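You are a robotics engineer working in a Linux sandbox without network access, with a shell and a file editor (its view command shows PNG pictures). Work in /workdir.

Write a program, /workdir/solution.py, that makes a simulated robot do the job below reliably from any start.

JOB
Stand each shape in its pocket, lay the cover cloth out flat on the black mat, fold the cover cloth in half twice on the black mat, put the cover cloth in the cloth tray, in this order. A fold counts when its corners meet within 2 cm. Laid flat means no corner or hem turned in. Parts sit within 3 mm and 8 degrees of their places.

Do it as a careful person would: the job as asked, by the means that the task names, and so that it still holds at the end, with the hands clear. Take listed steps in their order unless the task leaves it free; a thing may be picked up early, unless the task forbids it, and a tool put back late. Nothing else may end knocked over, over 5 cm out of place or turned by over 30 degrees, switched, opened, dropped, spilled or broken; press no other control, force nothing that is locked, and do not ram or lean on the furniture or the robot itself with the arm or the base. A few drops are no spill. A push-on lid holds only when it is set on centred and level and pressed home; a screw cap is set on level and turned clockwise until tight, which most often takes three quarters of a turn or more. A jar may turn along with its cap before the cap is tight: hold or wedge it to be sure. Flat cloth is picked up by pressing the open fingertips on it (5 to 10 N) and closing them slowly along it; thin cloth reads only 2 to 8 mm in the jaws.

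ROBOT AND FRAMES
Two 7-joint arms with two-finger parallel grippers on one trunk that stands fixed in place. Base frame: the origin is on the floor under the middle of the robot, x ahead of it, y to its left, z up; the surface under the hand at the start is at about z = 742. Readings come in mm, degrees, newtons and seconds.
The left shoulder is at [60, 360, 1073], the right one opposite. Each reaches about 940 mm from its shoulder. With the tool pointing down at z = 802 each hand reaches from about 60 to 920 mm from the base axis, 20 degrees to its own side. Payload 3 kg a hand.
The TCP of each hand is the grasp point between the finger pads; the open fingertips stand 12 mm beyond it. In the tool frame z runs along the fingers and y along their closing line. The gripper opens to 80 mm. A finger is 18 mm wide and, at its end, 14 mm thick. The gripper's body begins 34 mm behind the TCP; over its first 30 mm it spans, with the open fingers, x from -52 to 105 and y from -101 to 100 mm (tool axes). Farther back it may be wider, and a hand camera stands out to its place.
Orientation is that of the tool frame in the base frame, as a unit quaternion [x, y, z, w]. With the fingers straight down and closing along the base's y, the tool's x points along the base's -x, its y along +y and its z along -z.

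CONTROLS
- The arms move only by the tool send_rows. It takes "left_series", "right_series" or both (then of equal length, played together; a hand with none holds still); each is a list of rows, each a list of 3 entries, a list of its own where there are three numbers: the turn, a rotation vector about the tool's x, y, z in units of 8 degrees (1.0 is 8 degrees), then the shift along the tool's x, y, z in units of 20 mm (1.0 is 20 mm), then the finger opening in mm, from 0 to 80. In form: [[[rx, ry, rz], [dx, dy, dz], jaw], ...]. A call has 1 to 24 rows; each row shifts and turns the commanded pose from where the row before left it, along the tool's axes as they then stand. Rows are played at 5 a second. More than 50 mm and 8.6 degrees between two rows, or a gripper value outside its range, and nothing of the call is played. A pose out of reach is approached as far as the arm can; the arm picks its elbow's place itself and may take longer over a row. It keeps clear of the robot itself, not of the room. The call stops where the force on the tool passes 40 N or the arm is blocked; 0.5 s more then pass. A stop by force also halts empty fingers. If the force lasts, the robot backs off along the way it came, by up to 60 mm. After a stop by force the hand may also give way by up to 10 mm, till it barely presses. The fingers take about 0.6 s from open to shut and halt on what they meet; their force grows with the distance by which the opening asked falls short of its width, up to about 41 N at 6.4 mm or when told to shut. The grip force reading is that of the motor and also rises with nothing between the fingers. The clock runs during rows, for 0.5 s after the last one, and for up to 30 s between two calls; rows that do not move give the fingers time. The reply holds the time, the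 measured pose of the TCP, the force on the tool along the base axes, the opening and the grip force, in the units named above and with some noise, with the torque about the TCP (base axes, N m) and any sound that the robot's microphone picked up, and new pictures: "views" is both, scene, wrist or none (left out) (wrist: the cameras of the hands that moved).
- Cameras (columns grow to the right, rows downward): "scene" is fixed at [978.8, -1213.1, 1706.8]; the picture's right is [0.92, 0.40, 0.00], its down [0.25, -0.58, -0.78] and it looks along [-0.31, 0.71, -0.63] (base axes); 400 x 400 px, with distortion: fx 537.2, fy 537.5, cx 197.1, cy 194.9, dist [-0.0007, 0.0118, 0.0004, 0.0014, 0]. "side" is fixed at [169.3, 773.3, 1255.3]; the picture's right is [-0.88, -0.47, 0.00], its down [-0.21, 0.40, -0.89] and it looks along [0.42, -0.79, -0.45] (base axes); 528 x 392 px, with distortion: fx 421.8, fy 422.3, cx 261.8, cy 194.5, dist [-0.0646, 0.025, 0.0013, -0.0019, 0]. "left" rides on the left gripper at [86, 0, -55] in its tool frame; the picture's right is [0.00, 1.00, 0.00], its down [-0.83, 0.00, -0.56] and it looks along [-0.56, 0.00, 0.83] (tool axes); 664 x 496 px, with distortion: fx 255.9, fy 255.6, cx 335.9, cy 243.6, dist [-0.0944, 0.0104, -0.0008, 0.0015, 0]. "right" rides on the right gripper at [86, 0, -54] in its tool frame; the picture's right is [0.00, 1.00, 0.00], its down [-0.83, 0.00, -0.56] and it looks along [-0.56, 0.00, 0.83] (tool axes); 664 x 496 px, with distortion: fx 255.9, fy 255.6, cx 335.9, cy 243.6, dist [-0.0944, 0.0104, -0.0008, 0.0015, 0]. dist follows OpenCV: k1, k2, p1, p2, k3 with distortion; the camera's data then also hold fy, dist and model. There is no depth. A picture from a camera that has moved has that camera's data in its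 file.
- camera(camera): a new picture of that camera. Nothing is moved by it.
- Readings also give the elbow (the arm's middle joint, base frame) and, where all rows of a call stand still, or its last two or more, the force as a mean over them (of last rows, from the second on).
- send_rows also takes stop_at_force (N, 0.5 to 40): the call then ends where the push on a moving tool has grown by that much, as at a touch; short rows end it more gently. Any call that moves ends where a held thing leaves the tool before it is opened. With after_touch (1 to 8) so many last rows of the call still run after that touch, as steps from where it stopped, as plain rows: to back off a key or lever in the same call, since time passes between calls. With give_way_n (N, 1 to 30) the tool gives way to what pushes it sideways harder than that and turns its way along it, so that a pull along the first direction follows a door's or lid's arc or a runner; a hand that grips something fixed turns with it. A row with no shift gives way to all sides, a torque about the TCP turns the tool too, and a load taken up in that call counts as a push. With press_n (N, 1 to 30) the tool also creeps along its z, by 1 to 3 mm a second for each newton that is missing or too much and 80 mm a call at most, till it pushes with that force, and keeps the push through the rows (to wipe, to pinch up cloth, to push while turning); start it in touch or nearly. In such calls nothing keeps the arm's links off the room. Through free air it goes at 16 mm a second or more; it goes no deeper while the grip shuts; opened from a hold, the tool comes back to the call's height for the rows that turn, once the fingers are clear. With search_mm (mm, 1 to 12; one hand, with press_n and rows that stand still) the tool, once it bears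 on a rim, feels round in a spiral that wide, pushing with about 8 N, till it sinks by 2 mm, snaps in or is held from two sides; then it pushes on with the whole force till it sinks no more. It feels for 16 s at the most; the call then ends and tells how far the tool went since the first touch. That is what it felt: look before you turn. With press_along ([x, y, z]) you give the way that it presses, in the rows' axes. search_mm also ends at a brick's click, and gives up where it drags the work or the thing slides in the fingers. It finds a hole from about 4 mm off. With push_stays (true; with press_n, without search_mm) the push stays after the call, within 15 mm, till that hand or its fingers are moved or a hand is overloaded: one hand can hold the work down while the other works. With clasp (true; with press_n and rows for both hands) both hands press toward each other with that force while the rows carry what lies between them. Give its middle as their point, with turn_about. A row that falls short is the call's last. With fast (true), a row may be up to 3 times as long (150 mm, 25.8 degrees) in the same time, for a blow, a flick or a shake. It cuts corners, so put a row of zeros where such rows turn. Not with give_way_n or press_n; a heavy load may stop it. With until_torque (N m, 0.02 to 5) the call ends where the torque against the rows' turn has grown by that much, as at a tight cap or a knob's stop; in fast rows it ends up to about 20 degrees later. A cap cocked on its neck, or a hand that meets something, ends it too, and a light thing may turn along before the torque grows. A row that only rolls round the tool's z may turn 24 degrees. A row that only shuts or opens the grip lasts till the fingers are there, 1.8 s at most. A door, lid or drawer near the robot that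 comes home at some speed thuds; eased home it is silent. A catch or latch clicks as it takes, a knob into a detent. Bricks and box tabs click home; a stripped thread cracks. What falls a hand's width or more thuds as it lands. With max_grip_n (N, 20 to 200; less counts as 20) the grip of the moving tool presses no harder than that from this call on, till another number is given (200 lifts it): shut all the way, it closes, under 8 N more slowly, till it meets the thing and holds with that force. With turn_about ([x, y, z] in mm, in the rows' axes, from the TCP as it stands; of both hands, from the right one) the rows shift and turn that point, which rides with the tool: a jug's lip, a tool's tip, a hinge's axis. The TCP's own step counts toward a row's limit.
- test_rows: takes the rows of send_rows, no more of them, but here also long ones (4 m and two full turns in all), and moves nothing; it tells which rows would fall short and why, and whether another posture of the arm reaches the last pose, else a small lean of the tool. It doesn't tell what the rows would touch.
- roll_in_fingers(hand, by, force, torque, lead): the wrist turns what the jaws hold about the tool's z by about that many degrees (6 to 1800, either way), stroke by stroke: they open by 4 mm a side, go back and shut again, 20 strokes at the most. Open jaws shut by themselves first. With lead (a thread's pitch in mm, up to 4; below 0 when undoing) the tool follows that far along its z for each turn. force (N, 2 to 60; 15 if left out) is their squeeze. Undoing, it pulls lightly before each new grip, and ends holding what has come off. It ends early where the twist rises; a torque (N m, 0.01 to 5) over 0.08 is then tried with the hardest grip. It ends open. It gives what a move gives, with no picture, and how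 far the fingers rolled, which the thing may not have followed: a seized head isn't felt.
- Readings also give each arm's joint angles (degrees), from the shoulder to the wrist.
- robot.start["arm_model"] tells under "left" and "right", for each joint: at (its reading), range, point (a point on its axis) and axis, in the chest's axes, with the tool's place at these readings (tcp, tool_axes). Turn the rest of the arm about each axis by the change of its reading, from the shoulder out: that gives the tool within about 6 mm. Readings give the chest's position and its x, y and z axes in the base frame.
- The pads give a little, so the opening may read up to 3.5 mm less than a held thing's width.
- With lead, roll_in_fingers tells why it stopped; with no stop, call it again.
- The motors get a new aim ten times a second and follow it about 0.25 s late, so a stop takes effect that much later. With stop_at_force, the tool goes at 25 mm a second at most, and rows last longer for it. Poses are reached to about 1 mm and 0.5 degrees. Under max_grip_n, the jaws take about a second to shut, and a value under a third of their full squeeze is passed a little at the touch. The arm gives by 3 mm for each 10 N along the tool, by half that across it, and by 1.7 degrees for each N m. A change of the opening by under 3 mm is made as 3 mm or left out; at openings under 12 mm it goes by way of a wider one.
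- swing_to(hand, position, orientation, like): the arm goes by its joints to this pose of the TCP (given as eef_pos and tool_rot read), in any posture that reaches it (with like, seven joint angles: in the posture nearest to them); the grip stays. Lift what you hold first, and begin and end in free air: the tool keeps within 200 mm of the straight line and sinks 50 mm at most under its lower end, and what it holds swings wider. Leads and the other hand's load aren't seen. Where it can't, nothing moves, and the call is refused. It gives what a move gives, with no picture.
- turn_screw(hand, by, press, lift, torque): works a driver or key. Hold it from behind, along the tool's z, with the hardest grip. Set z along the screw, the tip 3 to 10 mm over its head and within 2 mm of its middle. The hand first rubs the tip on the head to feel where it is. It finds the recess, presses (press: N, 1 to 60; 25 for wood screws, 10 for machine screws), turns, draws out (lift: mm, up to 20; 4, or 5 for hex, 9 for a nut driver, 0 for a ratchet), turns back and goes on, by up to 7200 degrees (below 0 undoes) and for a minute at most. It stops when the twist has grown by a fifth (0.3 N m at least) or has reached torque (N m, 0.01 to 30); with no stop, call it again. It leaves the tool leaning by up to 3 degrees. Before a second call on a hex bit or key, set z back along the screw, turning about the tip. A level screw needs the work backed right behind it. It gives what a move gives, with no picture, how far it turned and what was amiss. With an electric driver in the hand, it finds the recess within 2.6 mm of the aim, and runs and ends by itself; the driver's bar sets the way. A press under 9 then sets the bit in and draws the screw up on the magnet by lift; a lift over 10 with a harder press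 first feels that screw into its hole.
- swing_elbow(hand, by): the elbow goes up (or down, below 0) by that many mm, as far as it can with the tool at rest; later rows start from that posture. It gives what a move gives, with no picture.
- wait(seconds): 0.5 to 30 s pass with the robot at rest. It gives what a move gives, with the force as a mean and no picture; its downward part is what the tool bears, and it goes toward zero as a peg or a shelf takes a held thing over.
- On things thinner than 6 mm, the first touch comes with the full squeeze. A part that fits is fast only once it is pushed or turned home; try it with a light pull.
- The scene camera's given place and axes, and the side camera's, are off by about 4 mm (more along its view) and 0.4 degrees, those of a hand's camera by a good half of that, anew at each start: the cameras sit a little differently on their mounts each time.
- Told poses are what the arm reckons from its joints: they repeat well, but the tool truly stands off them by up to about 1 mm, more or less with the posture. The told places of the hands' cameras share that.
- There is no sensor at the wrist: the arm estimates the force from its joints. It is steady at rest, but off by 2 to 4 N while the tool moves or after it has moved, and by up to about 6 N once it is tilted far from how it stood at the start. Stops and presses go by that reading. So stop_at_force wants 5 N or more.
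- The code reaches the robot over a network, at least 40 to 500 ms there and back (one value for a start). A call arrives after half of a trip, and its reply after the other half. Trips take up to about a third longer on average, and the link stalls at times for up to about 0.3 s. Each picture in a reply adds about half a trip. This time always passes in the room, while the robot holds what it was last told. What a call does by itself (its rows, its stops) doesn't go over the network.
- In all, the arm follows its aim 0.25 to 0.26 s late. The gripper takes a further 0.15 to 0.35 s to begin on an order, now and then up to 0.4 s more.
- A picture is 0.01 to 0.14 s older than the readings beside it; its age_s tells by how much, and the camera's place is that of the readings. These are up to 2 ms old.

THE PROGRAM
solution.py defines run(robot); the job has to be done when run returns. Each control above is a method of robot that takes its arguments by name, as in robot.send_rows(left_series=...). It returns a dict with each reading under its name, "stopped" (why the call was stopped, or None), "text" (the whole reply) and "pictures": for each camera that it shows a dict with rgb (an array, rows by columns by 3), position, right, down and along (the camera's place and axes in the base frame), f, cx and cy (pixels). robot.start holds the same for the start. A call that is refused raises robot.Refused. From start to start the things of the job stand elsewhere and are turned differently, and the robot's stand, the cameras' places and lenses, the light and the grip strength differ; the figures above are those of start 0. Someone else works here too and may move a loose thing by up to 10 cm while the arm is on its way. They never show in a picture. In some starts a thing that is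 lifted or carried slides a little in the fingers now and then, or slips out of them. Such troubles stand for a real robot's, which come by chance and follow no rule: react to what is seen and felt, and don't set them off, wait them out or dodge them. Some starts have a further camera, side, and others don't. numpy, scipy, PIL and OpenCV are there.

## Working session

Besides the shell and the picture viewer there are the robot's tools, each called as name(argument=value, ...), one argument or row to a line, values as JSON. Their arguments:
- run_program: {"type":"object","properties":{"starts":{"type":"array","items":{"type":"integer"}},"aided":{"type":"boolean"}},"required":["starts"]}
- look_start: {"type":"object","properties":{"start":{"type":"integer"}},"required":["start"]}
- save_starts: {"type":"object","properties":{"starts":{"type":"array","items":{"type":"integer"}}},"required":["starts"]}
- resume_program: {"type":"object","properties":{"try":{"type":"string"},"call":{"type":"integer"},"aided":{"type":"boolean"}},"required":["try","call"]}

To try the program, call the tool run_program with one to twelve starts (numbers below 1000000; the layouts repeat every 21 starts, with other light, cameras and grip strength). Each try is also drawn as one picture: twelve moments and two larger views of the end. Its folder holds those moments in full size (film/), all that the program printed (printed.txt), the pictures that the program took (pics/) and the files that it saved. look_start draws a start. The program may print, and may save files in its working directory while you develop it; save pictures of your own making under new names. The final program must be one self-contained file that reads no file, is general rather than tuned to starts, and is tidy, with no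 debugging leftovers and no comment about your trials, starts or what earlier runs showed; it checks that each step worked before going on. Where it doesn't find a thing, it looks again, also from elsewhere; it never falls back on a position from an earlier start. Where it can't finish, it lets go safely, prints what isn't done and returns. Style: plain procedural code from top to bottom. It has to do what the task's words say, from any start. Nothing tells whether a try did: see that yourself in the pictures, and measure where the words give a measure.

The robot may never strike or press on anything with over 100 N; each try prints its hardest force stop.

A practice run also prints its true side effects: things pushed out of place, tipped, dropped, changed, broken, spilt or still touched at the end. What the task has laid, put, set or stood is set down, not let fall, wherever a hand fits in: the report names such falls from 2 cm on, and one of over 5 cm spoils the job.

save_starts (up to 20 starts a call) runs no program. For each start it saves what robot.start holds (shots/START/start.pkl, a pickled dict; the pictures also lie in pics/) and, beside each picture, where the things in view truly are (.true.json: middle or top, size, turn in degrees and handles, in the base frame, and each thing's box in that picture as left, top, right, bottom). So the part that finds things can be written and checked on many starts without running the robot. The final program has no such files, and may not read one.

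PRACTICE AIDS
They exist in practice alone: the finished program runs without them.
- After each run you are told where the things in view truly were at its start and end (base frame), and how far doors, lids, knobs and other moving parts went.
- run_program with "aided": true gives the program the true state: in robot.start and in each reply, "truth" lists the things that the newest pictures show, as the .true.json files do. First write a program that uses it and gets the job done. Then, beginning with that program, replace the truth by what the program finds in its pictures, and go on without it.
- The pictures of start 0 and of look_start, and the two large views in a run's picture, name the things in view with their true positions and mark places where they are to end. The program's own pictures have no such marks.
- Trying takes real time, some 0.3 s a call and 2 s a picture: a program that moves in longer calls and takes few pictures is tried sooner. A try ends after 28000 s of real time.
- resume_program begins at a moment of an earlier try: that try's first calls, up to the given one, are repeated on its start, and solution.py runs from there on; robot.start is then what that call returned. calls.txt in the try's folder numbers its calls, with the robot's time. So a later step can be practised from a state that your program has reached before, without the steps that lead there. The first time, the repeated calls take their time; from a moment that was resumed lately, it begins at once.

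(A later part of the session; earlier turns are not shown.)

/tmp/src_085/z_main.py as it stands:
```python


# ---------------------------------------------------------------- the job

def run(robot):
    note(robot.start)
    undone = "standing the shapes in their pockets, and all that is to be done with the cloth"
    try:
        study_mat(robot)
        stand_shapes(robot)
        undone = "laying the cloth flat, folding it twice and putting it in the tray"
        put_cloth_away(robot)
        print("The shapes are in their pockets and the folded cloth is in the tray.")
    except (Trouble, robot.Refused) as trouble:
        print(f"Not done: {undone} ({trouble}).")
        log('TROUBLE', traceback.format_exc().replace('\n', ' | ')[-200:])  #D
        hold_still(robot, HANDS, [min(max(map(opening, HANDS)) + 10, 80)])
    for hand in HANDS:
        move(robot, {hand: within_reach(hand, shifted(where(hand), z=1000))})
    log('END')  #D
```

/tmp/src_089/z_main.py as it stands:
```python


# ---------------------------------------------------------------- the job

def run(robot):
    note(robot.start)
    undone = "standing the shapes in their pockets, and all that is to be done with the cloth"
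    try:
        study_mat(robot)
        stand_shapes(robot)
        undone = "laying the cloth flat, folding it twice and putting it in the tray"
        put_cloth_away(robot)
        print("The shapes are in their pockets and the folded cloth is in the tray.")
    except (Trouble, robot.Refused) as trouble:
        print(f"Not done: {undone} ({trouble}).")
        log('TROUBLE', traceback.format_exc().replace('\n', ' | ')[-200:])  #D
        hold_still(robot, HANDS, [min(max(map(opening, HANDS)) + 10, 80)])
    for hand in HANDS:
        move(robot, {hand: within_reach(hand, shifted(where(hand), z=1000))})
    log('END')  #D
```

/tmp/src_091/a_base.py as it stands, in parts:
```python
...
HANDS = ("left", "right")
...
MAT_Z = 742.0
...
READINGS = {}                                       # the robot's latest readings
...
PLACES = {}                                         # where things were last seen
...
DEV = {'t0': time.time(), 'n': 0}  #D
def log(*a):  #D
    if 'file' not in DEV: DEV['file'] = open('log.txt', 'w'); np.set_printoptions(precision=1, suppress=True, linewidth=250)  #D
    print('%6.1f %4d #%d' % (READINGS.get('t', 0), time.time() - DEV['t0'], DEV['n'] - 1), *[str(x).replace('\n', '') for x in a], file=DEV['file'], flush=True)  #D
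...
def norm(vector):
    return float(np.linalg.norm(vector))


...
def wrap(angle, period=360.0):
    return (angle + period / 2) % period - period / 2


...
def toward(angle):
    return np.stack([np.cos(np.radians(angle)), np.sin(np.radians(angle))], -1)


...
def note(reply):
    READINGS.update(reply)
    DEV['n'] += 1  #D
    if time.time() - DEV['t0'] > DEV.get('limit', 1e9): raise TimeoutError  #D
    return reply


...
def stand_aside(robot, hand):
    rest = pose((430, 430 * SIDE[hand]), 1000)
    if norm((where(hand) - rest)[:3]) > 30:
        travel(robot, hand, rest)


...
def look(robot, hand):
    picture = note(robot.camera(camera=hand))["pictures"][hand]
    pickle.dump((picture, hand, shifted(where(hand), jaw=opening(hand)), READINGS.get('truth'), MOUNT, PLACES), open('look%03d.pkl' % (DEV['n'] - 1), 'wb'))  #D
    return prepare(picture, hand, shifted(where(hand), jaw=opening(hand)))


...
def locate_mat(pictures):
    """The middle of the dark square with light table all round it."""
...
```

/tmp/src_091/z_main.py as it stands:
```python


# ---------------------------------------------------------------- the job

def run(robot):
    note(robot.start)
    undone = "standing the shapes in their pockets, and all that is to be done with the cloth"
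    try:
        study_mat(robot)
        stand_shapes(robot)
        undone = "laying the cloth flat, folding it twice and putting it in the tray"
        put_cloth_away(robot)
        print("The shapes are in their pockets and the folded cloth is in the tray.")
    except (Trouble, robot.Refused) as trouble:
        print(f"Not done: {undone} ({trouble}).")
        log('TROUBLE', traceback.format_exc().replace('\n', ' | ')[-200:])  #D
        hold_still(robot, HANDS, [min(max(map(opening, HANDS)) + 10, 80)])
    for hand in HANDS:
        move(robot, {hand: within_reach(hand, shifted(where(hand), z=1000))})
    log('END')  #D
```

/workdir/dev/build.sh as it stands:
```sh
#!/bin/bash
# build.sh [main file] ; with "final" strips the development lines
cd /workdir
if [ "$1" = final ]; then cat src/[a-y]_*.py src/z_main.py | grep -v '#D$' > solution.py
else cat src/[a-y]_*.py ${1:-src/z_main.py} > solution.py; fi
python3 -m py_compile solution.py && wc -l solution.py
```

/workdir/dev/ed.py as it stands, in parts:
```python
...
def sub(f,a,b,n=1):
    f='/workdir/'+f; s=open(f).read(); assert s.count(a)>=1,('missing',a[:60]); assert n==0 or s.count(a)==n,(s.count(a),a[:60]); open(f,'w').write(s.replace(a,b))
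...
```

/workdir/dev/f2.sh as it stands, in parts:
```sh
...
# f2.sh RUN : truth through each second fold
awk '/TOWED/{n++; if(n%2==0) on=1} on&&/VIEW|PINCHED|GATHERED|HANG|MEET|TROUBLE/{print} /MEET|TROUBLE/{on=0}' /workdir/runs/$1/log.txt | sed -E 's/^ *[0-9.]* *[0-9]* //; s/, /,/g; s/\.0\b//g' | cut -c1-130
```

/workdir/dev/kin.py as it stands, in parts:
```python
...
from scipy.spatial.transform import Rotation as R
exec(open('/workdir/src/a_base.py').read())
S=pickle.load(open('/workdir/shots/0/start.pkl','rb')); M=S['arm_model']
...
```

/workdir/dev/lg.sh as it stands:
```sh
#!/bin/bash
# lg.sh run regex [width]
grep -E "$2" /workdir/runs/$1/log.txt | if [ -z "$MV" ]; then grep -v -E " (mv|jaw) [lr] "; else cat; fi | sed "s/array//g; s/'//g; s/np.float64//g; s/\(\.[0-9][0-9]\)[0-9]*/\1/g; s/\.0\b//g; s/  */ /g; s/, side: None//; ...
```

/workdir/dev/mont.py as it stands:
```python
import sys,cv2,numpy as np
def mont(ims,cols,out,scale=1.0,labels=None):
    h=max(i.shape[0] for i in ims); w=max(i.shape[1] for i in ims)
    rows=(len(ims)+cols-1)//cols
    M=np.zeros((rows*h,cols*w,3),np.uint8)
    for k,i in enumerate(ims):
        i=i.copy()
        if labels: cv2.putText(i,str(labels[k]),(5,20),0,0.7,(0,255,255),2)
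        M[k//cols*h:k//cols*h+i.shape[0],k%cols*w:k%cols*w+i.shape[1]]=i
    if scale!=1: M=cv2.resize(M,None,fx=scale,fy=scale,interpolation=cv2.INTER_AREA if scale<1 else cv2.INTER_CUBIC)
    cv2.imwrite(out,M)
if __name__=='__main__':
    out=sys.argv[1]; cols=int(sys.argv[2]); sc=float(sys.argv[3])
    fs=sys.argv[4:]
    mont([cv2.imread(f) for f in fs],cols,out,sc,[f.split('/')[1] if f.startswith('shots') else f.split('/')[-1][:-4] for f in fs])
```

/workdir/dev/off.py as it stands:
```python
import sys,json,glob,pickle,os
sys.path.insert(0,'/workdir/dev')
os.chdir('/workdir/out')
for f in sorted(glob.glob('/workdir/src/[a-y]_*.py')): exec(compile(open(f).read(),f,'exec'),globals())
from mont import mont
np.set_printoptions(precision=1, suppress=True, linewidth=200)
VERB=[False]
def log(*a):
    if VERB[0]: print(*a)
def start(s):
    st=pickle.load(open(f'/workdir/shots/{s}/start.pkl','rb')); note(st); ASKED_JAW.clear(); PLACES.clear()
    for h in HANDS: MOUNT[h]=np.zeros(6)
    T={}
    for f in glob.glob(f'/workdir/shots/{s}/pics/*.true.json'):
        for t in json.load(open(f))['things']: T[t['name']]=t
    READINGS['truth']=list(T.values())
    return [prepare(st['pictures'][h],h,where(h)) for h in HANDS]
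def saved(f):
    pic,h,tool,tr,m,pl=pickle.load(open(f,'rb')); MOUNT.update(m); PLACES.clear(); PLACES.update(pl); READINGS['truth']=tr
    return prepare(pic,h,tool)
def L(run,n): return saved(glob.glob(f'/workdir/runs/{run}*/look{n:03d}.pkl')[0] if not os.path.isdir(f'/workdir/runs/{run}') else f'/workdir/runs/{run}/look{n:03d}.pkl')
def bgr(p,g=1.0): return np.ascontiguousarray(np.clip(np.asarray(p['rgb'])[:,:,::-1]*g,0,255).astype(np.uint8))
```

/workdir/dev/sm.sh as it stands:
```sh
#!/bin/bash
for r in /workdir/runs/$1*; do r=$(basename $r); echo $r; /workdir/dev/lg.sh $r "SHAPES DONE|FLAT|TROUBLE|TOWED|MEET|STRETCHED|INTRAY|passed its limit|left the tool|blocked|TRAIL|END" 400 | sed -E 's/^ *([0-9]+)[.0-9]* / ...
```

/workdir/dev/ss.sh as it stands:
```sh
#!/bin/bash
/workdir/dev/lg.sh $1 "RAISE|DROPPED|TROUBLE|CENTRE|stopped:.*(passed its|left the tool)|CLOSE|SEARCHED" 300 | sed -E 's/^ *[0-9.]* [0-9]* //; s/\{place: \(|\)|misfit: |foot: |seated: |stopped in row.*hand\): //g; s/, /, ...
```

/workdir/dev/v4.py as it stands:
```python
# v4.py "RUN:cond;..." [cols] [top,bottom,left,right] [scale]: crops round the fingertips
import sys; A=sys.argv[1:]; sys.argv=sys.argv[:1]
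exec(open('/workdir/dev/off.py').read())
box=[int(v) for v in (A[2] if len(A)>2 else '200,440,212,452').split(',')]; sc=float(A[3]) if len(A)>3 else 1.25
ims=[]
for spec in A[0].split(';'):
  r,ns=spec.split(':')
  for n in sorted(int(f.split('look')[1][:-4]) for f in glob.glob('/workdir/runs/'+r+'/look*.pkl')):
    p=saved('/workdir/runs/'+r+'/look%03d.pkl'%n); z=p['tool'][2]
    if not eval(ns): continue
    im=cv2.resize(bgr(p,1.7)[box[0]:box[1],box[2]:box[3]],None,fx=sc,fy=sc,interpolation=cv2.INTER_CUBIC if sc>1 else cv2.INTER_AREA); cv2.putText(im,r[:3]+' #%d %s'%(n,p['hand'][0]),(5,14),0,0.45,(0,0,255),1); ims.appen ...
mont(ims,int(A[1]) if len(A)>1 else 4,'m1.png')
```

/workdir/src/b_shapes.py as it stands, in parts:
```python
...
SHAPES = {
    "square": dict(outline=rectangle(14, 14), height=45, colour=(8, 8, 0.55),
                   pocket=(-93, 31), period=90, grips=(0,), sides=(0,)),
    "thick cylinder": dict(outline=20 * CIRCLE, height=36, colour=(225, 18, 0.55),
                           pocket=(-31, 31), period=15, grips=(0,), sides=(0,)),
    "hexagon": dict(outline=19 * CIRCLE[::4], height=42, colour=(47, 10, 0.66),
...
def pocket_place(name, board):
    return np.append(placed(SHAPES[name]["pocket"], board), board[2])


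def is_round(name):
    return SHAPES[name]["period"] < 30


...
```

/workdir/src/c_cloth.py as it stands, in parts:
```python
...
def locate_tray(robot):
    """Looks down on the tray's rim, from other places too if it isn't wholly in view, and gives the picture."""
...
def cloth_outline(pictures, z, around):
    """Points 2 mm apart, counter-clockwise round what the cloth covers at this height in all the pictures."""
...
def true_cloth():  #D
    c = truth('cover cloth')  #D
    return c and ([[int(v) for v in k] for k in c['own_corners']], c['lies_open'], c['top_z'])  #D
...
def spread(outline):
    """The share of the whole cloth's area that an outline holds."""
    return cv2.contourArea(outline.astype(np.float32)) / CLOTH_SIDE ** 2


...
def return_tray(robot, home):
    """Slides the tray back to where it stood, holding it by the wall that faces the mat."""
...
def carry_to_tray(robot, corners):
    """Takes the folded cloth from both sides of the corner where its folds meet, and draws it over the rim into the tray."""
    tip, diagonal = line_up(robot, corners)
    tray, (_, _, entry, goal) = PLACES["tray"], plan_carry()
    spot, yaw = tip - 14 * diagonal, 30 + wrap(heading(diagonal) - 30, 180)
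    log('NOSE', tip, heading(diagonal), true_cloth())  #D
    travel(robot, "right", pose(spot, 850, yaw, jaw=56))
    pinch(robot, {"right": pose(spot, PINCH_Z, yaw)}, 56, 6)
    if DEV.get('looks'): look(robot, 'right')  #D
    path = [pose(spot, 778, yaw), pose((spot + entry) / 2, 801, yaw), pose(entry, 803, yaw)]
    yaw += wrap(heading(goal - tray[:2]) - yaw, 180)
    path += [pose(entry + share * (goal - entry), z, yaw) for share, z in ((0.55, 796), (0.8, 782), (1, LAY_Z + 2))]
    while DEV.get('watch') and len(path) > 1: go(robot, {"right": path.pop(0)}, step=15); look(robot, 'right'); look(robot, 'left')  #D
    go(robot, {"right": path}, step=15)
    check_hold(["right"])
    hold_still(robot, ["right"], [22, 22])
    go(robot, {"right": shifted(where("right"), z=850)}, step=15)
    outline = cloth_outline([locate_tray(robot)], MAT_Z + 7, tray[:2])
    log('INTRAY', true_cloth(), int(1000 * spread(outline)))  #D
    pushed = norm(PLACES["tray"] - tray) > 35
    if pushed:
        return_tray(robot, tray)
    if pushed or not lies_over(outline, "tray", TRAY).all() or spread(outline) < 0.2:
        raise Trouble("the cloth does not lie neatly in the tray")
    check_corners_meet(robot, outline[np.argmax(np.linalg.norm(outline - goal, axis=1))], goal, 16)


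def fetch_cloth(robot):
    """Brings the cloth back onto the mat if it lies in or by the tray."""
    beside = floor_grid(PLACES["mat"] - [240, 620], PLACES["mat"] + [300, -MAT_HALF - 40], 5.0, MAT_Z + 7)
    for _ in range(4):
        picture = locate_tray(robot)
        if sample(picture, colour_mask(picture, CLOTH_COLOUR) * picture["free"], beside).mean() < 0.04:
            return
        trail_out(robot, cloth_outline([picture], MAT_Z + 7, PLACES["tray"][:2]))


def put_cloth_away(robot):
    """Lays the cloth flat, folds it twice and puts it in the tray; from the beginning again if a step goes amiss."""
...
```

View /workdir/out/m1.png

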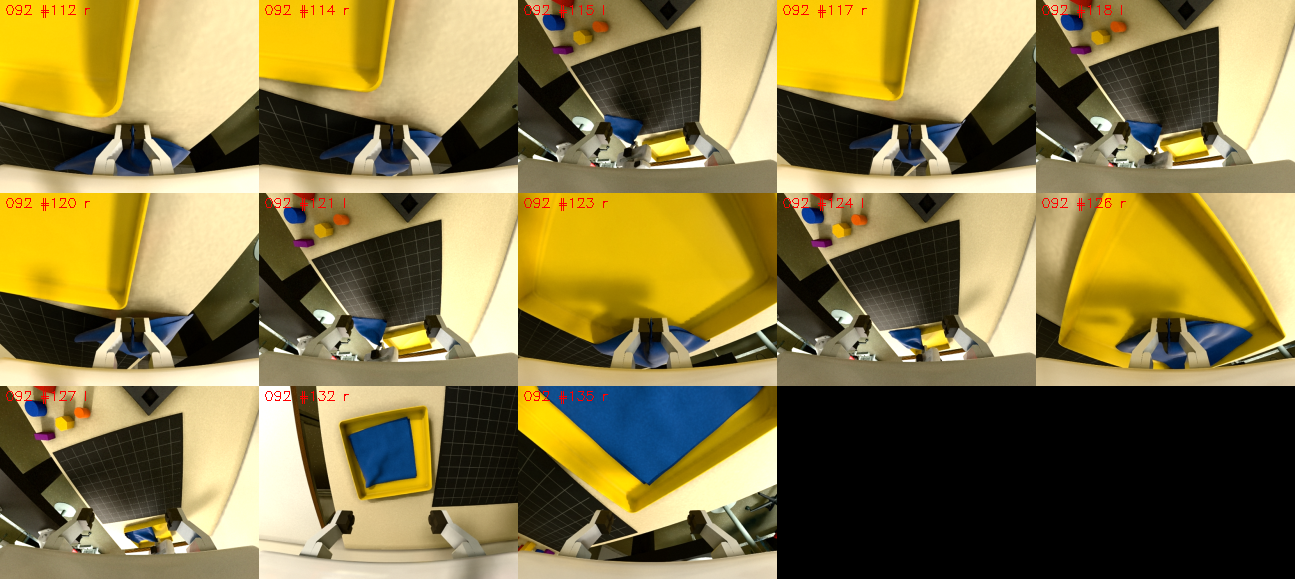

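```bash
cd /workdir && grep -E "MEET|NOSE|FLAT" runs/092_start9/log.txt | cut -c13-190; cat > dev/m_y.py <<'EOF'
def run(robot):
    note(robot.start)
    PLACES['mat'] = locate_mat([look(robot, h) for h in HANDS])
    stand_aside(robot, 'left')
    locate_tray(robot); home = PLACES['tray']
    return_tray(robot, home + [30, -110, 10])
    locate_tray(robot)
    return_tray(robot, home)
    fetch_cloth(robot)
EOF
dev/build.sh dev/m_y.py; dev/ss.sh 091_start109 | grep -B2 -A1 TROUBLE; grep -E "DRAG|BOARD dragged" runs/091_start109/log.txt | cut -c1-170
```

```text
#6 FLAT? a [[ 863.9   55.7] [ 491.8   53.7] [ 495.2 -133.3] [ 870.6 -129.2]] [372.1 187.  375.4 185.1] 9.853154775465285
#34 FLAT? 187 [[ 829.1   57.1] [ 453.6   49.4] [ 460.6 -135.2] [ 834.9 -128.8]] [375.6 184.7 374.4 186. ] 8.414473308100552
#62 FLAT? 187 [[ 853.3   58.1] [ 476.9   49.7] [ 482.3 -135.9] [ 858.7 -128. ]] [376.5 185.7 376.5 186.2] 10.301223495657108
#88 FLAT? 187 [[ 709.1   56.8] [ 523.    57.5] [ 518.3 -132.7] [ 704.4 -131.2]] [186.  190.2 186.1 188.1] 6.049131295776081
#91 MEET 1.8520943449099043 [523.9  58.5] [522.3  57.7] (14, [[-1, -4, -7], [-2, -7, -7], [10, 1, -8]])
#106 NOSE [ 546.2 -324.4] -70.93922732847521 ([[463, -83, 751], [462, -86, 744], [460, -89, 743], [474, -86, 743]], 0.25, 758.0)
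#135 MEET 12.171710504232793 [ 595.6 -397.9] [ 588.7 -407.9] (15, [[-7, 0, -6], [-10, 2, -6], [-5, 10, -10]])
1855 solution.py
#44 CENTRE oval [ 1. 0.2 -1.3] 0.33 true None
#46 CLOSE diamond [652,263,-2.7],0.34,740,False} [None,None,None,None]
#49 TROUBLE the fingers closed on nothing
#59 CLOSE hexagon [461,387,28],0.42,740,False} [None,None,None,None]
--
#123 SEARCHED diamond [-1.6 -1.6 1.5 0.8 0.5 0. ]
#126 CENTRE diamond [-0.7 0.2 0.3] 0.25 true None
#135 TROUBLE the board is not where it was dragged
#145 CENTRE square [-0.2 -0.1 -5. ] 0.28 true None
--
#162 SEARCHED triangle [ 0.6 0.7 1.1 -0.7 0.2 0. ]
#165 CENTRE triangle [ 0.7 -1.6 -0.7] 1.37 true None
#176 TROUBLE the board is not where it was dragged
#180 CENTRE square [ 0.8 0.9 -1.2] 0.28 true None
#752 TROUBLE the fold is not neat
 201.6  263 #126 DRAG [773.6 222.5 281.5] [763.6 242.5 266.5] 7.622674288365257 square (270, 90, 0)
 213.4  282 #135 BOARD dragged [774.6 244.5 273.3] 0.30303030303030304 None None
 268.9  361 #167 DRAG [775.  238.5 273.5] [775.5 260.7 269.9] 9.719740236825382 square (270, 90, 0)
 282.9  382 #176 BOARD dragged [777.  259.8 271.3] 0.3118279569892473 None None
```

run_program(
  starts=[3,7],
  aided=true,
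)

```text
start 3: the program ran to its end; ended at 44 s after 21 calls; force stops 0; side effects: none; picture: runs/093_start3/film.png
truly, at the start (base frame, mm): shape board middle [800.0, 294.0, 750.0], turned -6.0 degrees; square prism middle [454.0, 169.0, 762.0], turned 92.0 degrees; thick cylinder middle [556.0, 293.0, 758.0], turned -72.0 degrees; hexagonal prism middle [573.0, 365.0, 761.0], turned -162.0 degrees; triangular prism middle [355.0, 214.0, 760.0], turned 18.0 degrees; thin cylinder middle [444.0, 274.0, 765.0], turned 112.0 degrees; flat slab middle [420.0, 372.0, 758.0], turned -19.0 degrees; diamond prism middle [483.0, 380.0, 760.0], turned -74.0 degrees; oval prism middle [499.0, 452.0, 759.0], turned 85.0 degrees; cover cloth middle [560.0, -111.0, 763.0], its own corners [[511.0, 2.0, 743.0], [482.0, -145.0, 758.0], [596.0, -145.0, 792.0], [633.0, -44.0, 743.0]], 23% lying open; black mat top [580.0, -70.0, 742.0], turned -90.0 degrees; cloth tray top [510.0, -473.0, 744.0], turned -79.0 degrees; cloth tray middle [510.0, -473.0, 757.0], turned -79.0 degrees
truly, at the end (base frame, mm): shape board middle [800.0, 294.0, 750.0], turned -6.0 degrees; square prism middle [454.0, 169.0, 762.0], turned 92.0 degrees; thick cylinder middle [556.0, 293.0, 758.0], turned -72.0 degrees; hexagonal prism middle [573.0, 365.0, 761.0], turned -162.0 degrees; triangular prism middle [355.0, 214.0, 760.0], turned 18.0 degrees; thin cylinder middle [444.0, 274.0, 765.0], turned 112.0 degrees; flat slab middle [420.0, 372.0, 758.0], turned -19.0 degrees; diamond prism middle [483.0, 380.0, 760.0], turned -74.0 degrees; oval prism middle [499.0, 452.0, 759.0], turned 85.0 degrees; cover cloth middle [560.0, -111.0, 763.0], its own corners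 [[511.0, 2.0, 743.0], [482.0, -145.0, 758.0], [596.0, -145.0, 792.0], [633.0, -44.0, 743.0]], 23% lying open; black mat top [580.0, -70.0, 742.0], turned -90.0 degrees; cloth tray top [511.0, -475.0, 744.0], turned -79.0 degrees; cloth tray middle [511.0, -475.0, 757.0], turned -79.0 degrees

start 7: the program ran to its end; ended at 43 s after 21 calls; force stops 0; side effects: none; picture: runs/093_start7/film.png
truly, at the start (base frame, mm): shape board middle [762.0, 213.0, 750.0], turned -96.0 degrees; square prism middle [544.0, 75.0, 762.0], turned 171.0 degrees; thick cylinder middle [451.0, 98.0, 758.0], turned -11.0 degrees; hexagonal prism middle [626.0, 114.0, 761.0], turned 137.0 degrees; triangular prism middle [465.0, 255.0, 760.0], turned 2.0 degrees; thin cylinder middle [461.0, 42.0, 765.0], turned 98.0 degrees; flat slab middle [485.0, 149.0, 758.0], turned 81.0 degrees; diamond prism middle [544.0, 165.0, 760.0], turned 170.0 degrees; oval prism middle [641.0, 210.0, 759.0], turned 11.0 degrees; cover cloth middle [591.0, -222.0, 763.0], its own corners [[461.0, -207.0, 743.0], [570.0, -308.0, 743.0], [590.0, -229.0, 788.0], [593.0, -80.0, 743.0]], 30% lying open; black mat top [630.0, -220.0, 742.0], turned -90.0 degrees; cloth tray top [677.0, -607.0, 744.0], turned -100.0 degrees
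truly, at the end (base frame, mm): shape board middle [762.0, 213.0, 750.0], turned -96.0 degrees; square prism middle [544.0, 75.0, 762.0], turned 171.0 degrees; thick cylinder middle [451.0, 98.0, 758.0], turned -11.0 degrees; hexagonal prism middle [626.0, 114.0, 761.0], turned 137.0 degrees; triangular prism middle [465.0, 255.0, 760.0], turned 2.0 degrees; thin cylinder middle [461.0, 42.0, 765.0], turned 98.0 degrees; flat slab middle [485.0, 149.0, 758.0], turned 81.0 degrees; diamond prism middle [544.0, 165.0, 760.0], turned 170.0 degrees; oval prism middle [641.0, 210.0, 759.0], turned 11.0 degrees; cover cloth middle [591.0, -222.0, 763.0], its own corners [[461.0, -207.0, 743.0], [570.0, -308.0, 743.0], [590.0, -229.0, 788.0], [593.0, -80.0, 743.0]], 30% lying open; black mat top [630.0, -220.0, 742.0], turned -90.0 degrees; cloth tray top [677.0, -609.0, 744.0], turned -100.0 degrees; cloth tray middle [677.0, -609.0, 757.0], turned -100.0 degrees; worn brown gear middle [535.0, 670.0, 751.0], turned -90.0 degrees
```

```bash
cd /workdir && cat > /tmp/e4.py <<'EOF'
import sys; sys.path.insert(0,'dev')
from ed import *
C='src/c_cloth.py'
sub(C,'''    outline = cloth_outline([locate_tray(robot)], MAT_Z + 7, tray[:2])
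    log('INTRAY', true_cloth(), int(1000 * spread(outline)))  #D
    pushed = norm(PLACES["tray"] - tray) > 35
    if pushed:
        return_tray(robot, tray)
    if pushed or not lies_over''','''    picture = locate_tray(robot)
    if norm(PLACES["tray"] - tray) > 35:
        return_tray(robot, tray)
        picture = locate_tray(robot)
    outline = cloth_outline([picture], MAT_Z + 7, tray[:2])
    log('INTRAY', true_cloth(), int(1000 * spread(outline)))  #D
    if not lies_over''')
sub('src/a_base.py',"if time.time() - DEV['t0'] > DEV.get('limit', 1e9)","if READINGS['t'] > DEV.get('limit', 1e9)")
EOF
python3 /tmp/e4.py; dev/build.sh final; python3 dev/unused.py; dev/full.sh 2000 "looks=1"; rm -rf /tmp/src_094; cp -r src /tmp/src_094
```

```text
1790 solution.py
unused ['run']
longest 134
1872 solution.py
```

run_program(
  starts=[119,120,124,125],
)

```text
start 119: the program ran to its end; ended at 1695 s after 981 calls; force stops 0; side effects: none; picture: runs/094_start119/film.png
truly, at the start (base frame, mm): shape board middle [790.0, 168.0, 751.0], turned 49.0 degrees; square prism middle [629.0, 413.0, 762.0], turned -55.0 degrees; thick cylinder middle [478.0, 208.0, 758.0], turned 15.0 degrees; hexagonal prism middle [595.0, 117.0, 762.0], turned -36.0 degrees; triangular prism middle [574.0, 311.0, 760.0], turned -29.0 degrees; thin cylinder middle [661.0, 333.0, 765.0], turned -1.0 degrees; flat slab middle [586.0, 203.0, 758.0], turned -84.0 degrees; diamond prism middle [500.0, 344.0, 760.0], turned -83.0 degrees; oval prism middle [475.0, 417.0, 759.0], turned -174.0 degrees; cover cloth middle [584.0, -146.0, 763.0], its own corners [[481.0, -56.0, 745.0], [514.0, -197.0, 744.0], [591.0, -162.0, 778.0], [657.0, -61.0, 743.0]],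 27% lying open; black mat top [630.0, -120.0, 742.0], turned -90.0 degrees; cloth tray top [598.0, -512.0, 744.0], turned -91.0 degrees; cloth tray middle [598.0, -512.0, 757.0], turned -91.0 degrees
truly, at the end (base frame, mm): shape board middle [786.0, 204.0, 751.0], turned 31.0 degrees; square prism middle [690.0, 184.0, 770.0], turned -56.0 degrees; thick cylinder middle [744.0, 215.0, 765.0], turned 8.0 degrees; hexagonal prism middle [797.0, 246.0, 768.0], turned -91.0 degrees; triangular prism middle [858.0, 278.0, 766.0], turned -89.0 degrees; thin cylinder middle [722.0, 130.0, 773.0], turned -85.0 degrees; flat slab middle [775.0, 163.0, 765.0], turned -149.0 degrees; diamond prism middle [828.0, 193.0, 767.0], turned -150.0 degrees; oval prism middle [882.0, 224.0, 766.0], turned -150.0 degrees; cover cloth middle [588.0, -510.0, 748.0], its own corners [[663.0, -413.0, 750.0], [658.0, -405.0, 745.0], [651.0, -404.0, 745.0], [659.0, -405.0, 745.0]], 24% lying open; black mat top [630.0, -120.0, 742.0], turned -90.0 degrees; cloth tray top [597.0, -513.0, 744.0], turned -91.0 degrees; cloth tray middle [597.0, -513.0, 757.0], turned -91.0 degrees; worn brown gear middle [535.0, 770.0, 751.0], turned -90.0 degrees
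Looking again: the fingers closed on nothing
Starting over with the cloth: the cloth does not lie neatly in the tray
Starting over with the cloth: the fold is not neat
The shapes are in their pockets and the folded cloth is in the tray.

start 120: the program ran to its end; ended at 809 s after 446 calls; force stops 4, the hardest at 40 N; side effects: none; picture: runs/094_start120/film.png
truly, at the start (base frame, mm): shape board middle [827.0, 224.0, 750.0], turned 45.0 degrees; square prism middle [577.0, 219.0, 762.0], turned 175.0 degrees; thick cylinder middle [498.0, 163.0, 758.0], turned -134.0 degrees; hexagonal prism middle [595.0, 103.0, 761.0], turned -80.0 degrees; triangular prism middle [529.0, 352.0, 760.0], turned -25.0 degrees; thin cylinder middle [583.0, 156.0, 765.0], turned -113.0 degrees; flat slab middle [508.0, 92.0, 758.0], turned -156.0 degrees; diamond prism middle [638.0, 316.0, 760.0], turned 7.0 degrees; oval prism middle [556.0, 277.0, 759.0], turned 135.0 degrees; cover cloth middle [698.0, -160.0, 763.0], its own corners [[597.0, -58.0, 743.0], [614.0, -195.0, 743.0], [712.0, -189.0, 796.0], [802.0, -64.0, 743.0]], 29% lying open; black mat top [680.0, -170.0, 742.0], turned -90.0 degrees; cloth tray top [587.0, -536.0, 744.0], turned -89.0 degrees; cloth tray middle [587.0, -536.0, 757.0], turned -89.0 degrees
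truly, at the end (base frame, mm): shape board middle [820.0, 225.0, 750.0], turned 50.0 degrees; square prism middle [736.0, 173.0, 768.0], turned -131.0 degrees; thick cylinder middle [776.0, 222.0, 764.0], turned -122.0 degrees; hexagonal prism middle [817.0, 268.0, 767.0], turned -130.0 degrees; triangular prism middle [862.0, 319.0, 766.0], turned -68.0 degrees; thin cylinder middle [785.0, 134.0, 771.0], turned -95.0 degrees; flat slab middle [824.0, 181.0, 764.0], turned -133.0 degrees; diamond prism middle [864.0, 229.0, 766.0], turned 50.0 degrees; oval prism middle [903.0, 277.0, 765.0], turned -130.0 degrees; cover cloth middle [580.0, -528.0, 747.0], its own corners [[639.0, -420.0, 748.0], [642.0, -420.0, 749.0], [644.0, -421.0, 750.0], [650.0, -425.0, 749.0]], 25% lying open; black mat top [680.0, -170.0, 742.0], turned -90.0 degrees; cloth tray top [587.0, -536.0, 744.0], turned -89.0 degrees; cloth tray middle [587.0, -536.0, 757.0], turned -89.0 degrees; worn brown gear middle [585.0, 720.0, 751.0], turned -90.0 degrees
The shapes are in their pockets and the folded cloth is in the tray.

start 124: the program ran to its end; ended at 1850 s after 952 calls; force stops 7, the hardest at 40 N; side effects: none; picture: runs/094_start124/film.png
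truly, at the start (base frame, mm): shape board middle [847.0, 318.0, 750.0], turned 155.0 degrees; square prism middle [659.0, 428.0, 762.0], turned 163.0 degrees; thick cylinder middle [516.0, 213.0, 758.0], turned 82.0 degrees; hexagonal prism middle [584.0, 304.0, 761.0], turned 137.0 degrees; triangular prism middle [494.0, 433.0, 760.0], turned 52.0 degrees; thin cylinder middle [526.0, 380.0, 765.0], turned 87.0 degrees; flat slab middle [638.0, 217.0, 758.0], turned -69.0 degrees; diamond prism middle [682.0, 489.0, 760.0], turned 142.0 degrees; oval prism middle [493.0, 499.0, 759.0], turned -70.0 degrees; cover cloth middle [637.0, -84.0, 762.0], its own corners [[532.0, -11.0, 743.0], [577.0, -154.0, 743.0], [665.0, -109.0, 792.0], [737.0, 19.0, 744.0]], 30% lying open; black mat top [680.0, -70.0, 742.0], turned -90.0 degrees; cloth tray top [630.0, -466.0, 744.0], turned -104.0 degrees
truly, at the end (base frame, mm): shape board middle [840.0, 317.0, 750.0], turned 150.0 degrees; square prism middle [905.0, 244.0, 768.0], turned 149.0 degrees; thick cylinder middle [851.0, 275.0, 764.0], turned 70.0 degrees; hexagonal prism middle [797.0, 305.0, 767.0], turned 149.0 degrees; triangular prism middle [742.0, 340.0, 766.0], turned 30.0 degrees; thin cylinder middle [936.0, 297.0, 771.0], turned 70.0 degrees; flat slab middle [884.0, 328.0, 764.0], turned 150.0 degrees; diamond prism middle [829.0, 358.0, 766.0], turned 149.0 degrees; oval prism middle [775.0, 389.0, 765.0], turned 150.0 degrees; cover cloth middle [636.0, -463.0, 748.0], its own corners [[588.0, -342.0, 745.0], [581.0, -350.0, 745.0], [582.0, -351.0, 748.0], [586.0, -354.0, 750.0]], 26% lying open; black mat top [680.0, -70.0, 742.0], turned -90.0 degrees; cloth tray top [630.0, -466.0, 744.0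], turned -104.0 degrees; cloth tray middle [630.0, -466.0, 757.0], turned -104.0 degrees
Starting over with the cloth: the corners do not meet
Starting over with the cloth: the corners do not meet
Starting over with the cloth: the fold is not neat
The shapes are in their pockets and the folded cloth is in the tray.

start 125: the program ran to its end; ended at 910 s after 466 calls; force stops 0; side effects: none; picture: runs/094_start125/film.png
truly, at the start (base frame, mm): shape board middle [832.0, 270.0, 751.0], turned -119.0 degrees; square prism middle [581.0, 200.0, 762.0], turned 54.0 degrees; thick cylinder middle [458.0, 270.0, 758.0], turned 90.0 degrees; hexagonal prism middle [436.0, 398.0, 761.0], turned -65.0 degrees; triangular prism middle [573.0, 268.0, 760.0], turned -40.0 degrees; thin cylinder middle [602.0, 370.0, 765.0], turned 138.0 degrees; flat slab middle [662.0, 233.0, 758.0], turned 85.0 degrees; diamond prism middle [484.0, 199.0, 760.0], turned -20.0 degrees; oval prism middle [483.0, 482.0, 759.0], turned -55.0 degrees; cover cloth middle [592.0, -76.0, 761.0], its own corners [[480.0, -13.0, 743.0], [530.0, -155.0, 744.0], [594.0, -105.0, 785.0], [654.0, 27.0, 743.0]], 27% lying open; black mat top [630.0, -70.0, 742.0], turned -90.0 degrees; cloth tray top [645.0, -489.0, 744.0], turned -102.0 degrees; cloth tray middle [645.0, -489.0, 757.0], turned -102.0 degrees
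truly, at the end (base frame, mm): shape board middle [835.0, 290.0, 750.0], turned -106.0 degrees; square prism middle [889.0, 370.0, 768.0], turned 74.0 degrees; thick cylinder middle [872.0, 311.0, 764.0], turned 101.0 degrees; hexagonal prism middle [856.0, 251.0, 767.0], turned -45.0 degrees; triangular prism middle [846.0, 190.0, 766.0], turned -106.0 degrees; thin cylinder middle [831.0, 387.0, 771.0], turned 134.0 degrees; flat slab middle [814.0, 327.0, 764.0], turned 74.0 degrees; diamond prism middle [797.0, 268.0, 766.0], turned 74.0 degrees; oval prism middle [781.0, 208.0, 765.0], turned -106.0 degrees; cover cloth middle [639.0, -497.0, 747.0], its own corners [[571.0, -390.0, 745.0], [572.0, -395.0, 747.0], [567.0, -395.0, 746.0], [566.0, -396.0, 745.0]], 25% lying open; black mat top [630.0, -70.0, 742.0], turned -90.0 degrees; cloth tray top [645.0, -489.0, 744.0], turned -102.0 degrees; cloth tray middle [645.0, -489.0, 757.0], turned -102.0 degrees
The shapes are in their pockets and the folded cloth is in the tray.
```

```bash
cd /workdir; ls runs/094_start119 | grep -v look; for s in 119 120 124 125; do echo "== $s"; grep -E "SHAPES DONE|FLAT\? [13]|TROUBLE|MEET|INTRAY|passed its limit|left the tool|blocked|TRAIL|END|CARRY|STRETCHED|GATHERED|PINCHED" runs/094_start$s/log.txt | sed -E 's/^ *([0-9]+)[.0-9]* +[0-9]+ /\1 /; s/FLAT\? ([0-9]* ?)\[\[.*\]\]/F \1/; s/([0-9]{2})\.[0-9]*/\1/g; s/(\.[0-9])[0-9]+/\1/g; s/(SHAPES DONE).*/\1/; s/(CARRY[^a]*).*/\1/; s/np.float64//; s/stopped in row//; s/the force on the tool.*//' | awk '/STRETCHED/{printf " S%s", $4; next} /GATHERED/{g=1; next} /PINCHED/{if(g) printf " P%s%s", $2,$4; g=0; next} /CARRY/{if(c++%3) next} {printf "\n%s", substr($0,1,90)}'; echo; done
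```

```text
calls.txt
film
film.png
log.txt
pics
printed.txt
solution.py
== 119

82 #49 TROUBLE the fingers closed on nothing
241 #154 SHAPES DONE S239 S342 S350 S324 S346
491 #303 F 374  [186  379 188 374] 6.3
523 #320 F 187  [378 186 377 188] 6.7 P#334[11,
545 #334 TROUBLE re-pinch 11
573 #348 F 187  [377 186  378 188] 4.2 P#362[3.1,
598 #362 TROUBLE re-pinch 3.1
625 #376 F 187  [377 187 379 188] 4.7 P#390[3.4,
647 #390 TROUBLE re-pinch 3.4
677 #405 F 187  [379 187 379  187] 5.3 P#419[3.6,
721 #431 F 187  [189  191 189  189] 6.3
729 #434 MEET 5.1 [474   8.7] [470   5.8] (0, [])
734 #436 CARRY (45, -1, 42, 
784 #462 INTRAY {} 232
784 #462 TROUBLE the cloth does not lie neatly in the tray
799 #470 TRAIL right [ 675 -569  756   -35    0.     0.     nan] S392 S335 S337 S349 S341
1071 #631 F 374  [186 383 189 373 ] 7.9
1102 #648 F 187  [379 184 378 187] 7.3 P#662[1.5,
1128 #662 TROUBLE re-pinch 1.5
1154 #677 F 187  [375 187 376 186] 7.0 P#691[2.7,
1175 #691 TROUBLE re-pinch 2.7
1204 #705 F 187  [375 186 377 186] 15
1204 #705 TROUBLE the fold is not neat S363 S348
1344 #788 F 374  [185  377  188 374] 8.4
1375 #805 F 187  [373 187 379  187] 8.7 P#820[0.0,
1405 #820 TROUBLE re-pinch 0.0
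1430 #834 F 187  [376 186 373 185] 9.2 P#848[3.1,
1452 #848 TROUBLE re-pinch 3.1
1481 #862 F 187  [378 185 377 185] 9.2 P#876[3.1,
1504 #876 TROUBLE re-pinch 3.1
1532 #890 F 187  [375 186  375 184] 8.8 P#904[2.9,
1553 #904 TROUBLE re-pinch 2.9
1582 #919 F 187  [378  186 378 184] 8.8 P#933[3.1,
1624 #945 F 187  [188 192 189  187] 5.3
1631 #948 MEET 7.0 [477   9.6] [473   3.6] (0, [])
1660 #964 CARRY (45, -1, 42, 
1686 #976 INTRAY {} 225
1692 #979 MEET 8.9 [ 663 -412] [ 656 -407] (0, [])
1695 #981 END
== 120

231 #146 SHAPES DONE S326 S314 S340 S340 S342
527 #303 F 374  [187 376 187 372] 6.6
558 #320 F 187  [372 184 376 183] 6.3 P#335[2.0,
588 #335 TROUBLE re-pinch 2.0
613 #349 F 187  [367 187 377  180] 8.9 P#365[3.4,
649 #365 TROUBLE re-pinch 3.4
677 #379 F 187  [376 185 374  183] 8.7 P#394[3.8,
729 #406 F 187  [188  188 185 187] 4.8
737 #409 MEET 2.0 [521 -44] [520 -46] (0, [])
742 #411 CARRY (45, -1, 42, 
776 #429   jaw r [56 52 48 44 40 36 32 28 24 20 16  12 ] [723, -357, 754] F [-0.1, 1.5, -1
778 #430   jaw r [53 49 45 41  36 32 28 24 20 16 12 ] [724, -358, 754] F [-0.6, 1.3, -2.2]
780 #431   jaw r [49 45 41 37 32 28 24 20 16 12 ] [725, -358, 754] F [-1.1, 1.4, -0.4] w 1
783 #433   jaw r [0] [725, -357, 754] F [-0.8, 1.5, 0.6] w 4.2 6.8  1 (right hand): 
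798 #441 INTRAY {} 236
805 #444 MEET 10 [ 649 -426 ] [ 641 -420] (0, [])
808 #446 END
== 124

283 #171 SHAPES DONE
299 #182   jaw l [41, 41, 41, 41, 41] [542, -24, 757] F [-0.2, -1.6, -0.1] w 40 0.0  3 (le
299 #182   jaw r [41, 41, 41, 41, 41] [598, -133, 757] F [3.1, 1.5, -0.7] w 41 0.1  3 (lef
300 #183   jaw l [41  36 32 28 24 20 16 12 ] [542, -24, 757] F [-0.4, -1.8, 0.8] w 36 0.2 
300 #183   jaw r [41  36 32 28 24 20 16 12 ] [598, -133, 757] F [3.2, 1.9, -1.3] w 33 0.0  S351 S261 S349
478 #275 F 374  [190 379 186 372] 6.7
511 #292 F 187  [375 185 378 189] 5.8 P#307[4.2,
568 #319 F 187  [187 193 188 189] 9.7
576 #322 MEET 16 [532  57 ] [519   46] (0, [])
576 #322 TROUBLE the corners do not meet S160
649 #361   jaw l [41 37 34  30 26 23  19 15 12 ] [548, 16, 756] F [0.7, -0.5, 0.6] w 9.9 0
649 #361   jaw r [41 37 34  30 26 23  19 15 12 ] [537, -190, 756] F [3.4, -1.5, -0.5] w 11 S209 S169 S341
834 #452 F 374  [188 378 188 370] 8.1
867 #469 F 187  [374 184 377 188] 6.2 P#483[2.1,
891 #483 TROUBLE re-pinch 2.1
918 #497 F 187  [373 187 376 184] 8.2 P#511[4.0,
971 #523 F 187  [187 191 188 188] 6.6
979 #526 MEET 5.6 [521  50] [518  46] (0, [])
985 #528 CARRY (np.flo
1043 #554 INTRAY {} 224
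1052 #557 MEET 17 [ 564 -360] [ 550 -369] (0, [])
1052 #557 TROUBLE the corners do not meet
1065 #564 TRAIL right [ 676 -558  756   -64     0.     0.     nan]
1123 #589   jaw l [41 36 32 28 24 20 16 12 ] [596, -187, 759] F [-1.6, -1.6, 1.2] w 12 0.1
1123 #589   jaw r [41 36 32 28 24 20 16 12 ] [688, -240, 758] F [3.0, -1.1, 1.3] w 10 1.1  S136
1166 #610   jaw l [40 36 32 28 24 20 16 12 ] [787, -26, 759] F [-1.0, -2.3, 2.4] w 9.1 0.8
1166 #610   jaw r [40 36 32 28 24 20 16 12 ] [816, -140, 760] F [2.9, -0.1, 2.5] w 9.9 0.1 S369 S333 S346 S347 S346
1440 #751 F 374  [173 379 179 372] 17
1440 #751 TROUBLE the fold is not neat S354 S352
1615 #840 F 374  [189 381  186 374] 6.3
1649 #857 F 187  [376 183 377 190] 5.3 P#872[3.2,
1678 #872 TROUBLE re-pinch 3.2
1709 #886 F 187  [377 187 376 189] 5.5 P#901[3.8,
1764 #913 F 187  [188 193  187 189] 6.2
1773 #916 MEET 5.1 [521  45] [517  42] (0, [])
1800 #931 CARRY (np.flo
1809 #935   jaw r [55 51 47 43 39 35 31 27 23 19 16  12 ] [520, -268, 754] F [2.4, 1.0, -1
1810 #936   jaw r [60 56 52 48 44 40 36 32 28 24 20  16  12 ] [521, -269, 754] F [0.4, 1.1
1813 #937   jaw r [42 38 34 30 27 23 19 15 12 ] [522, -268, 754] F [1.1, 0.9, 1.2] w 20 0.
1814 #938   jaw r [20 17 14 12 ] [521, -268, 754] F [1.6, 2.0, -1.1] w 20 0.4  1 (right ha
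1816 #939   jaw r [0] [521, -268, 754] F [2.1, 0.2, 1.0] w 4.2 5.2  1 (right hand): 
1838 #947 INTRAY {} 231
1846 #950 MEET 14 [ 591 -346] [ 578 -354] (0, [])
1849 #952 END
== 125

283 #154 SHAPES DONE S240
345 #187   jaw l [41  36 32 28 24 20 16 12 ] [621, 46, 756] F [-1.3, 0.2, 1.5] w 10 0.4  8
345 #187   jaw r [41  36 32 28 24 20 16 12 ] [693, -206, 757] F [0.5, -1.0, 1.5] w 11 1.5  S284 S249 S309 S344
555 #297 F 374  [187 375 186 370] 9.3
590 #314 F 187  [374 183 375 186] 11 P#329[3.4,
620 #329 TROUBLE re-pinch 3.4
646 #343 F 187  [376 185 372 184] 7.5 P#359[3.4,
683 #359 TROUBLE re-pinch 3.4
712 #373 F 187  [377 184 375 185] 10 P#388[3.4,
742 #388 TROUBLE re-pinch 3.4
770 #403 F 187  [376 185 374 184] 6.6 P#418[3.4,
824 #430 F 187  [186 187 186  188] 10
833 #433 MEET 5.4 [477  50] [474  46 ] (0, [])
838 #435 CARRY (39, 1, 42, 
897 #461 INTRAY {} 233
906 #464 MEET 9.3 [ 574 -393] [ 566 -398] (0, [])
909 #466 END
```

```bash
cd /workdir && cat > dev/chk.py <<'EOF'
# chk.py: stdin lines "tag  bx by byaw  (x y yaw) x8"
import sys; L=sys.stdin.read().strip().split('\n'); LL=L
exec(open('/workdir/dev/off.py').read())
for l in LL:
    tag,*v=l.replace(';',' ').split(); v=np.array(v,float).reshape(-1,3); out=[]
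    for n,s in zip(SHAPES,v[1:]):
        if n=='triangle': s[:2]-=5.5*toward(s[2]+90)
        m=s-pocket_place(n,v[0]); out.append('%.1f/%d'%(norm(m[:2]),0 if is_round(n) else wrap(m[2],SHAPES[n]['period'])))
    print(tag,*out)
EOF
python3 dev/chk.py <<'EOF'
109 777 255 -88; 806 350 91; 807 286 33; 808 224 -28; 809 157 151; 743 347 64; 745 285 92; 747 222 -88; 750 160 -89
119 786 204 31; 690 184 -56; 744 215 8; 797 246 -91; 858 278 -89; 722 130 -85; 775 163 -149; 828 193 -150; 882 224 -150
120 820 225 50; 736 173 -131; 776 222 -122; 817 268 -130; 862 319 -68; 785 134 -95; 824 181 -133; 864 229 50; 903 277 -130
124 840 317 150; 905 244 149; 851 275 70; 797 305 149; 742 340 30; 936 297 70; 884 328 150; 829 358 149; 775 389 150
125 835 290 -106; 889 370 74; 872 311 101; 856 251 -45; 846 190 -106; 831 387 134; 814 327 74; 797 268 74; 781 208 -106
EOF
python3 dev/v4.py "094_start119:n in (462,976);094_start124:n in (554,557,947,322)" 3 "0,400,82,582" 0.85
```

```text
109 1.6/-1 1.1/0 1.5/0 1.4/-1 0.3/0 0.1/0 0.9/0 1.2/-1
119 1.4/3 0.7/0 0.7/-2 2.8/0 0.5/0 1.6/0 0.7/-1 1.4/-1
120 0.8/-1 0.9/0 1.1/0 1.2/2 1.0/0 0.4/-3 0.4/0 0.9/0
124 0.3/-1 0.5/0 0.9/-1 1.6/0 0.3/0 1.7/0 1.4/-1 1.3/0
125 1.7/0 1.4/0 0.7/1 1.6/0 1.0/0 1.4/0 0.8/0 1.8/0
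```

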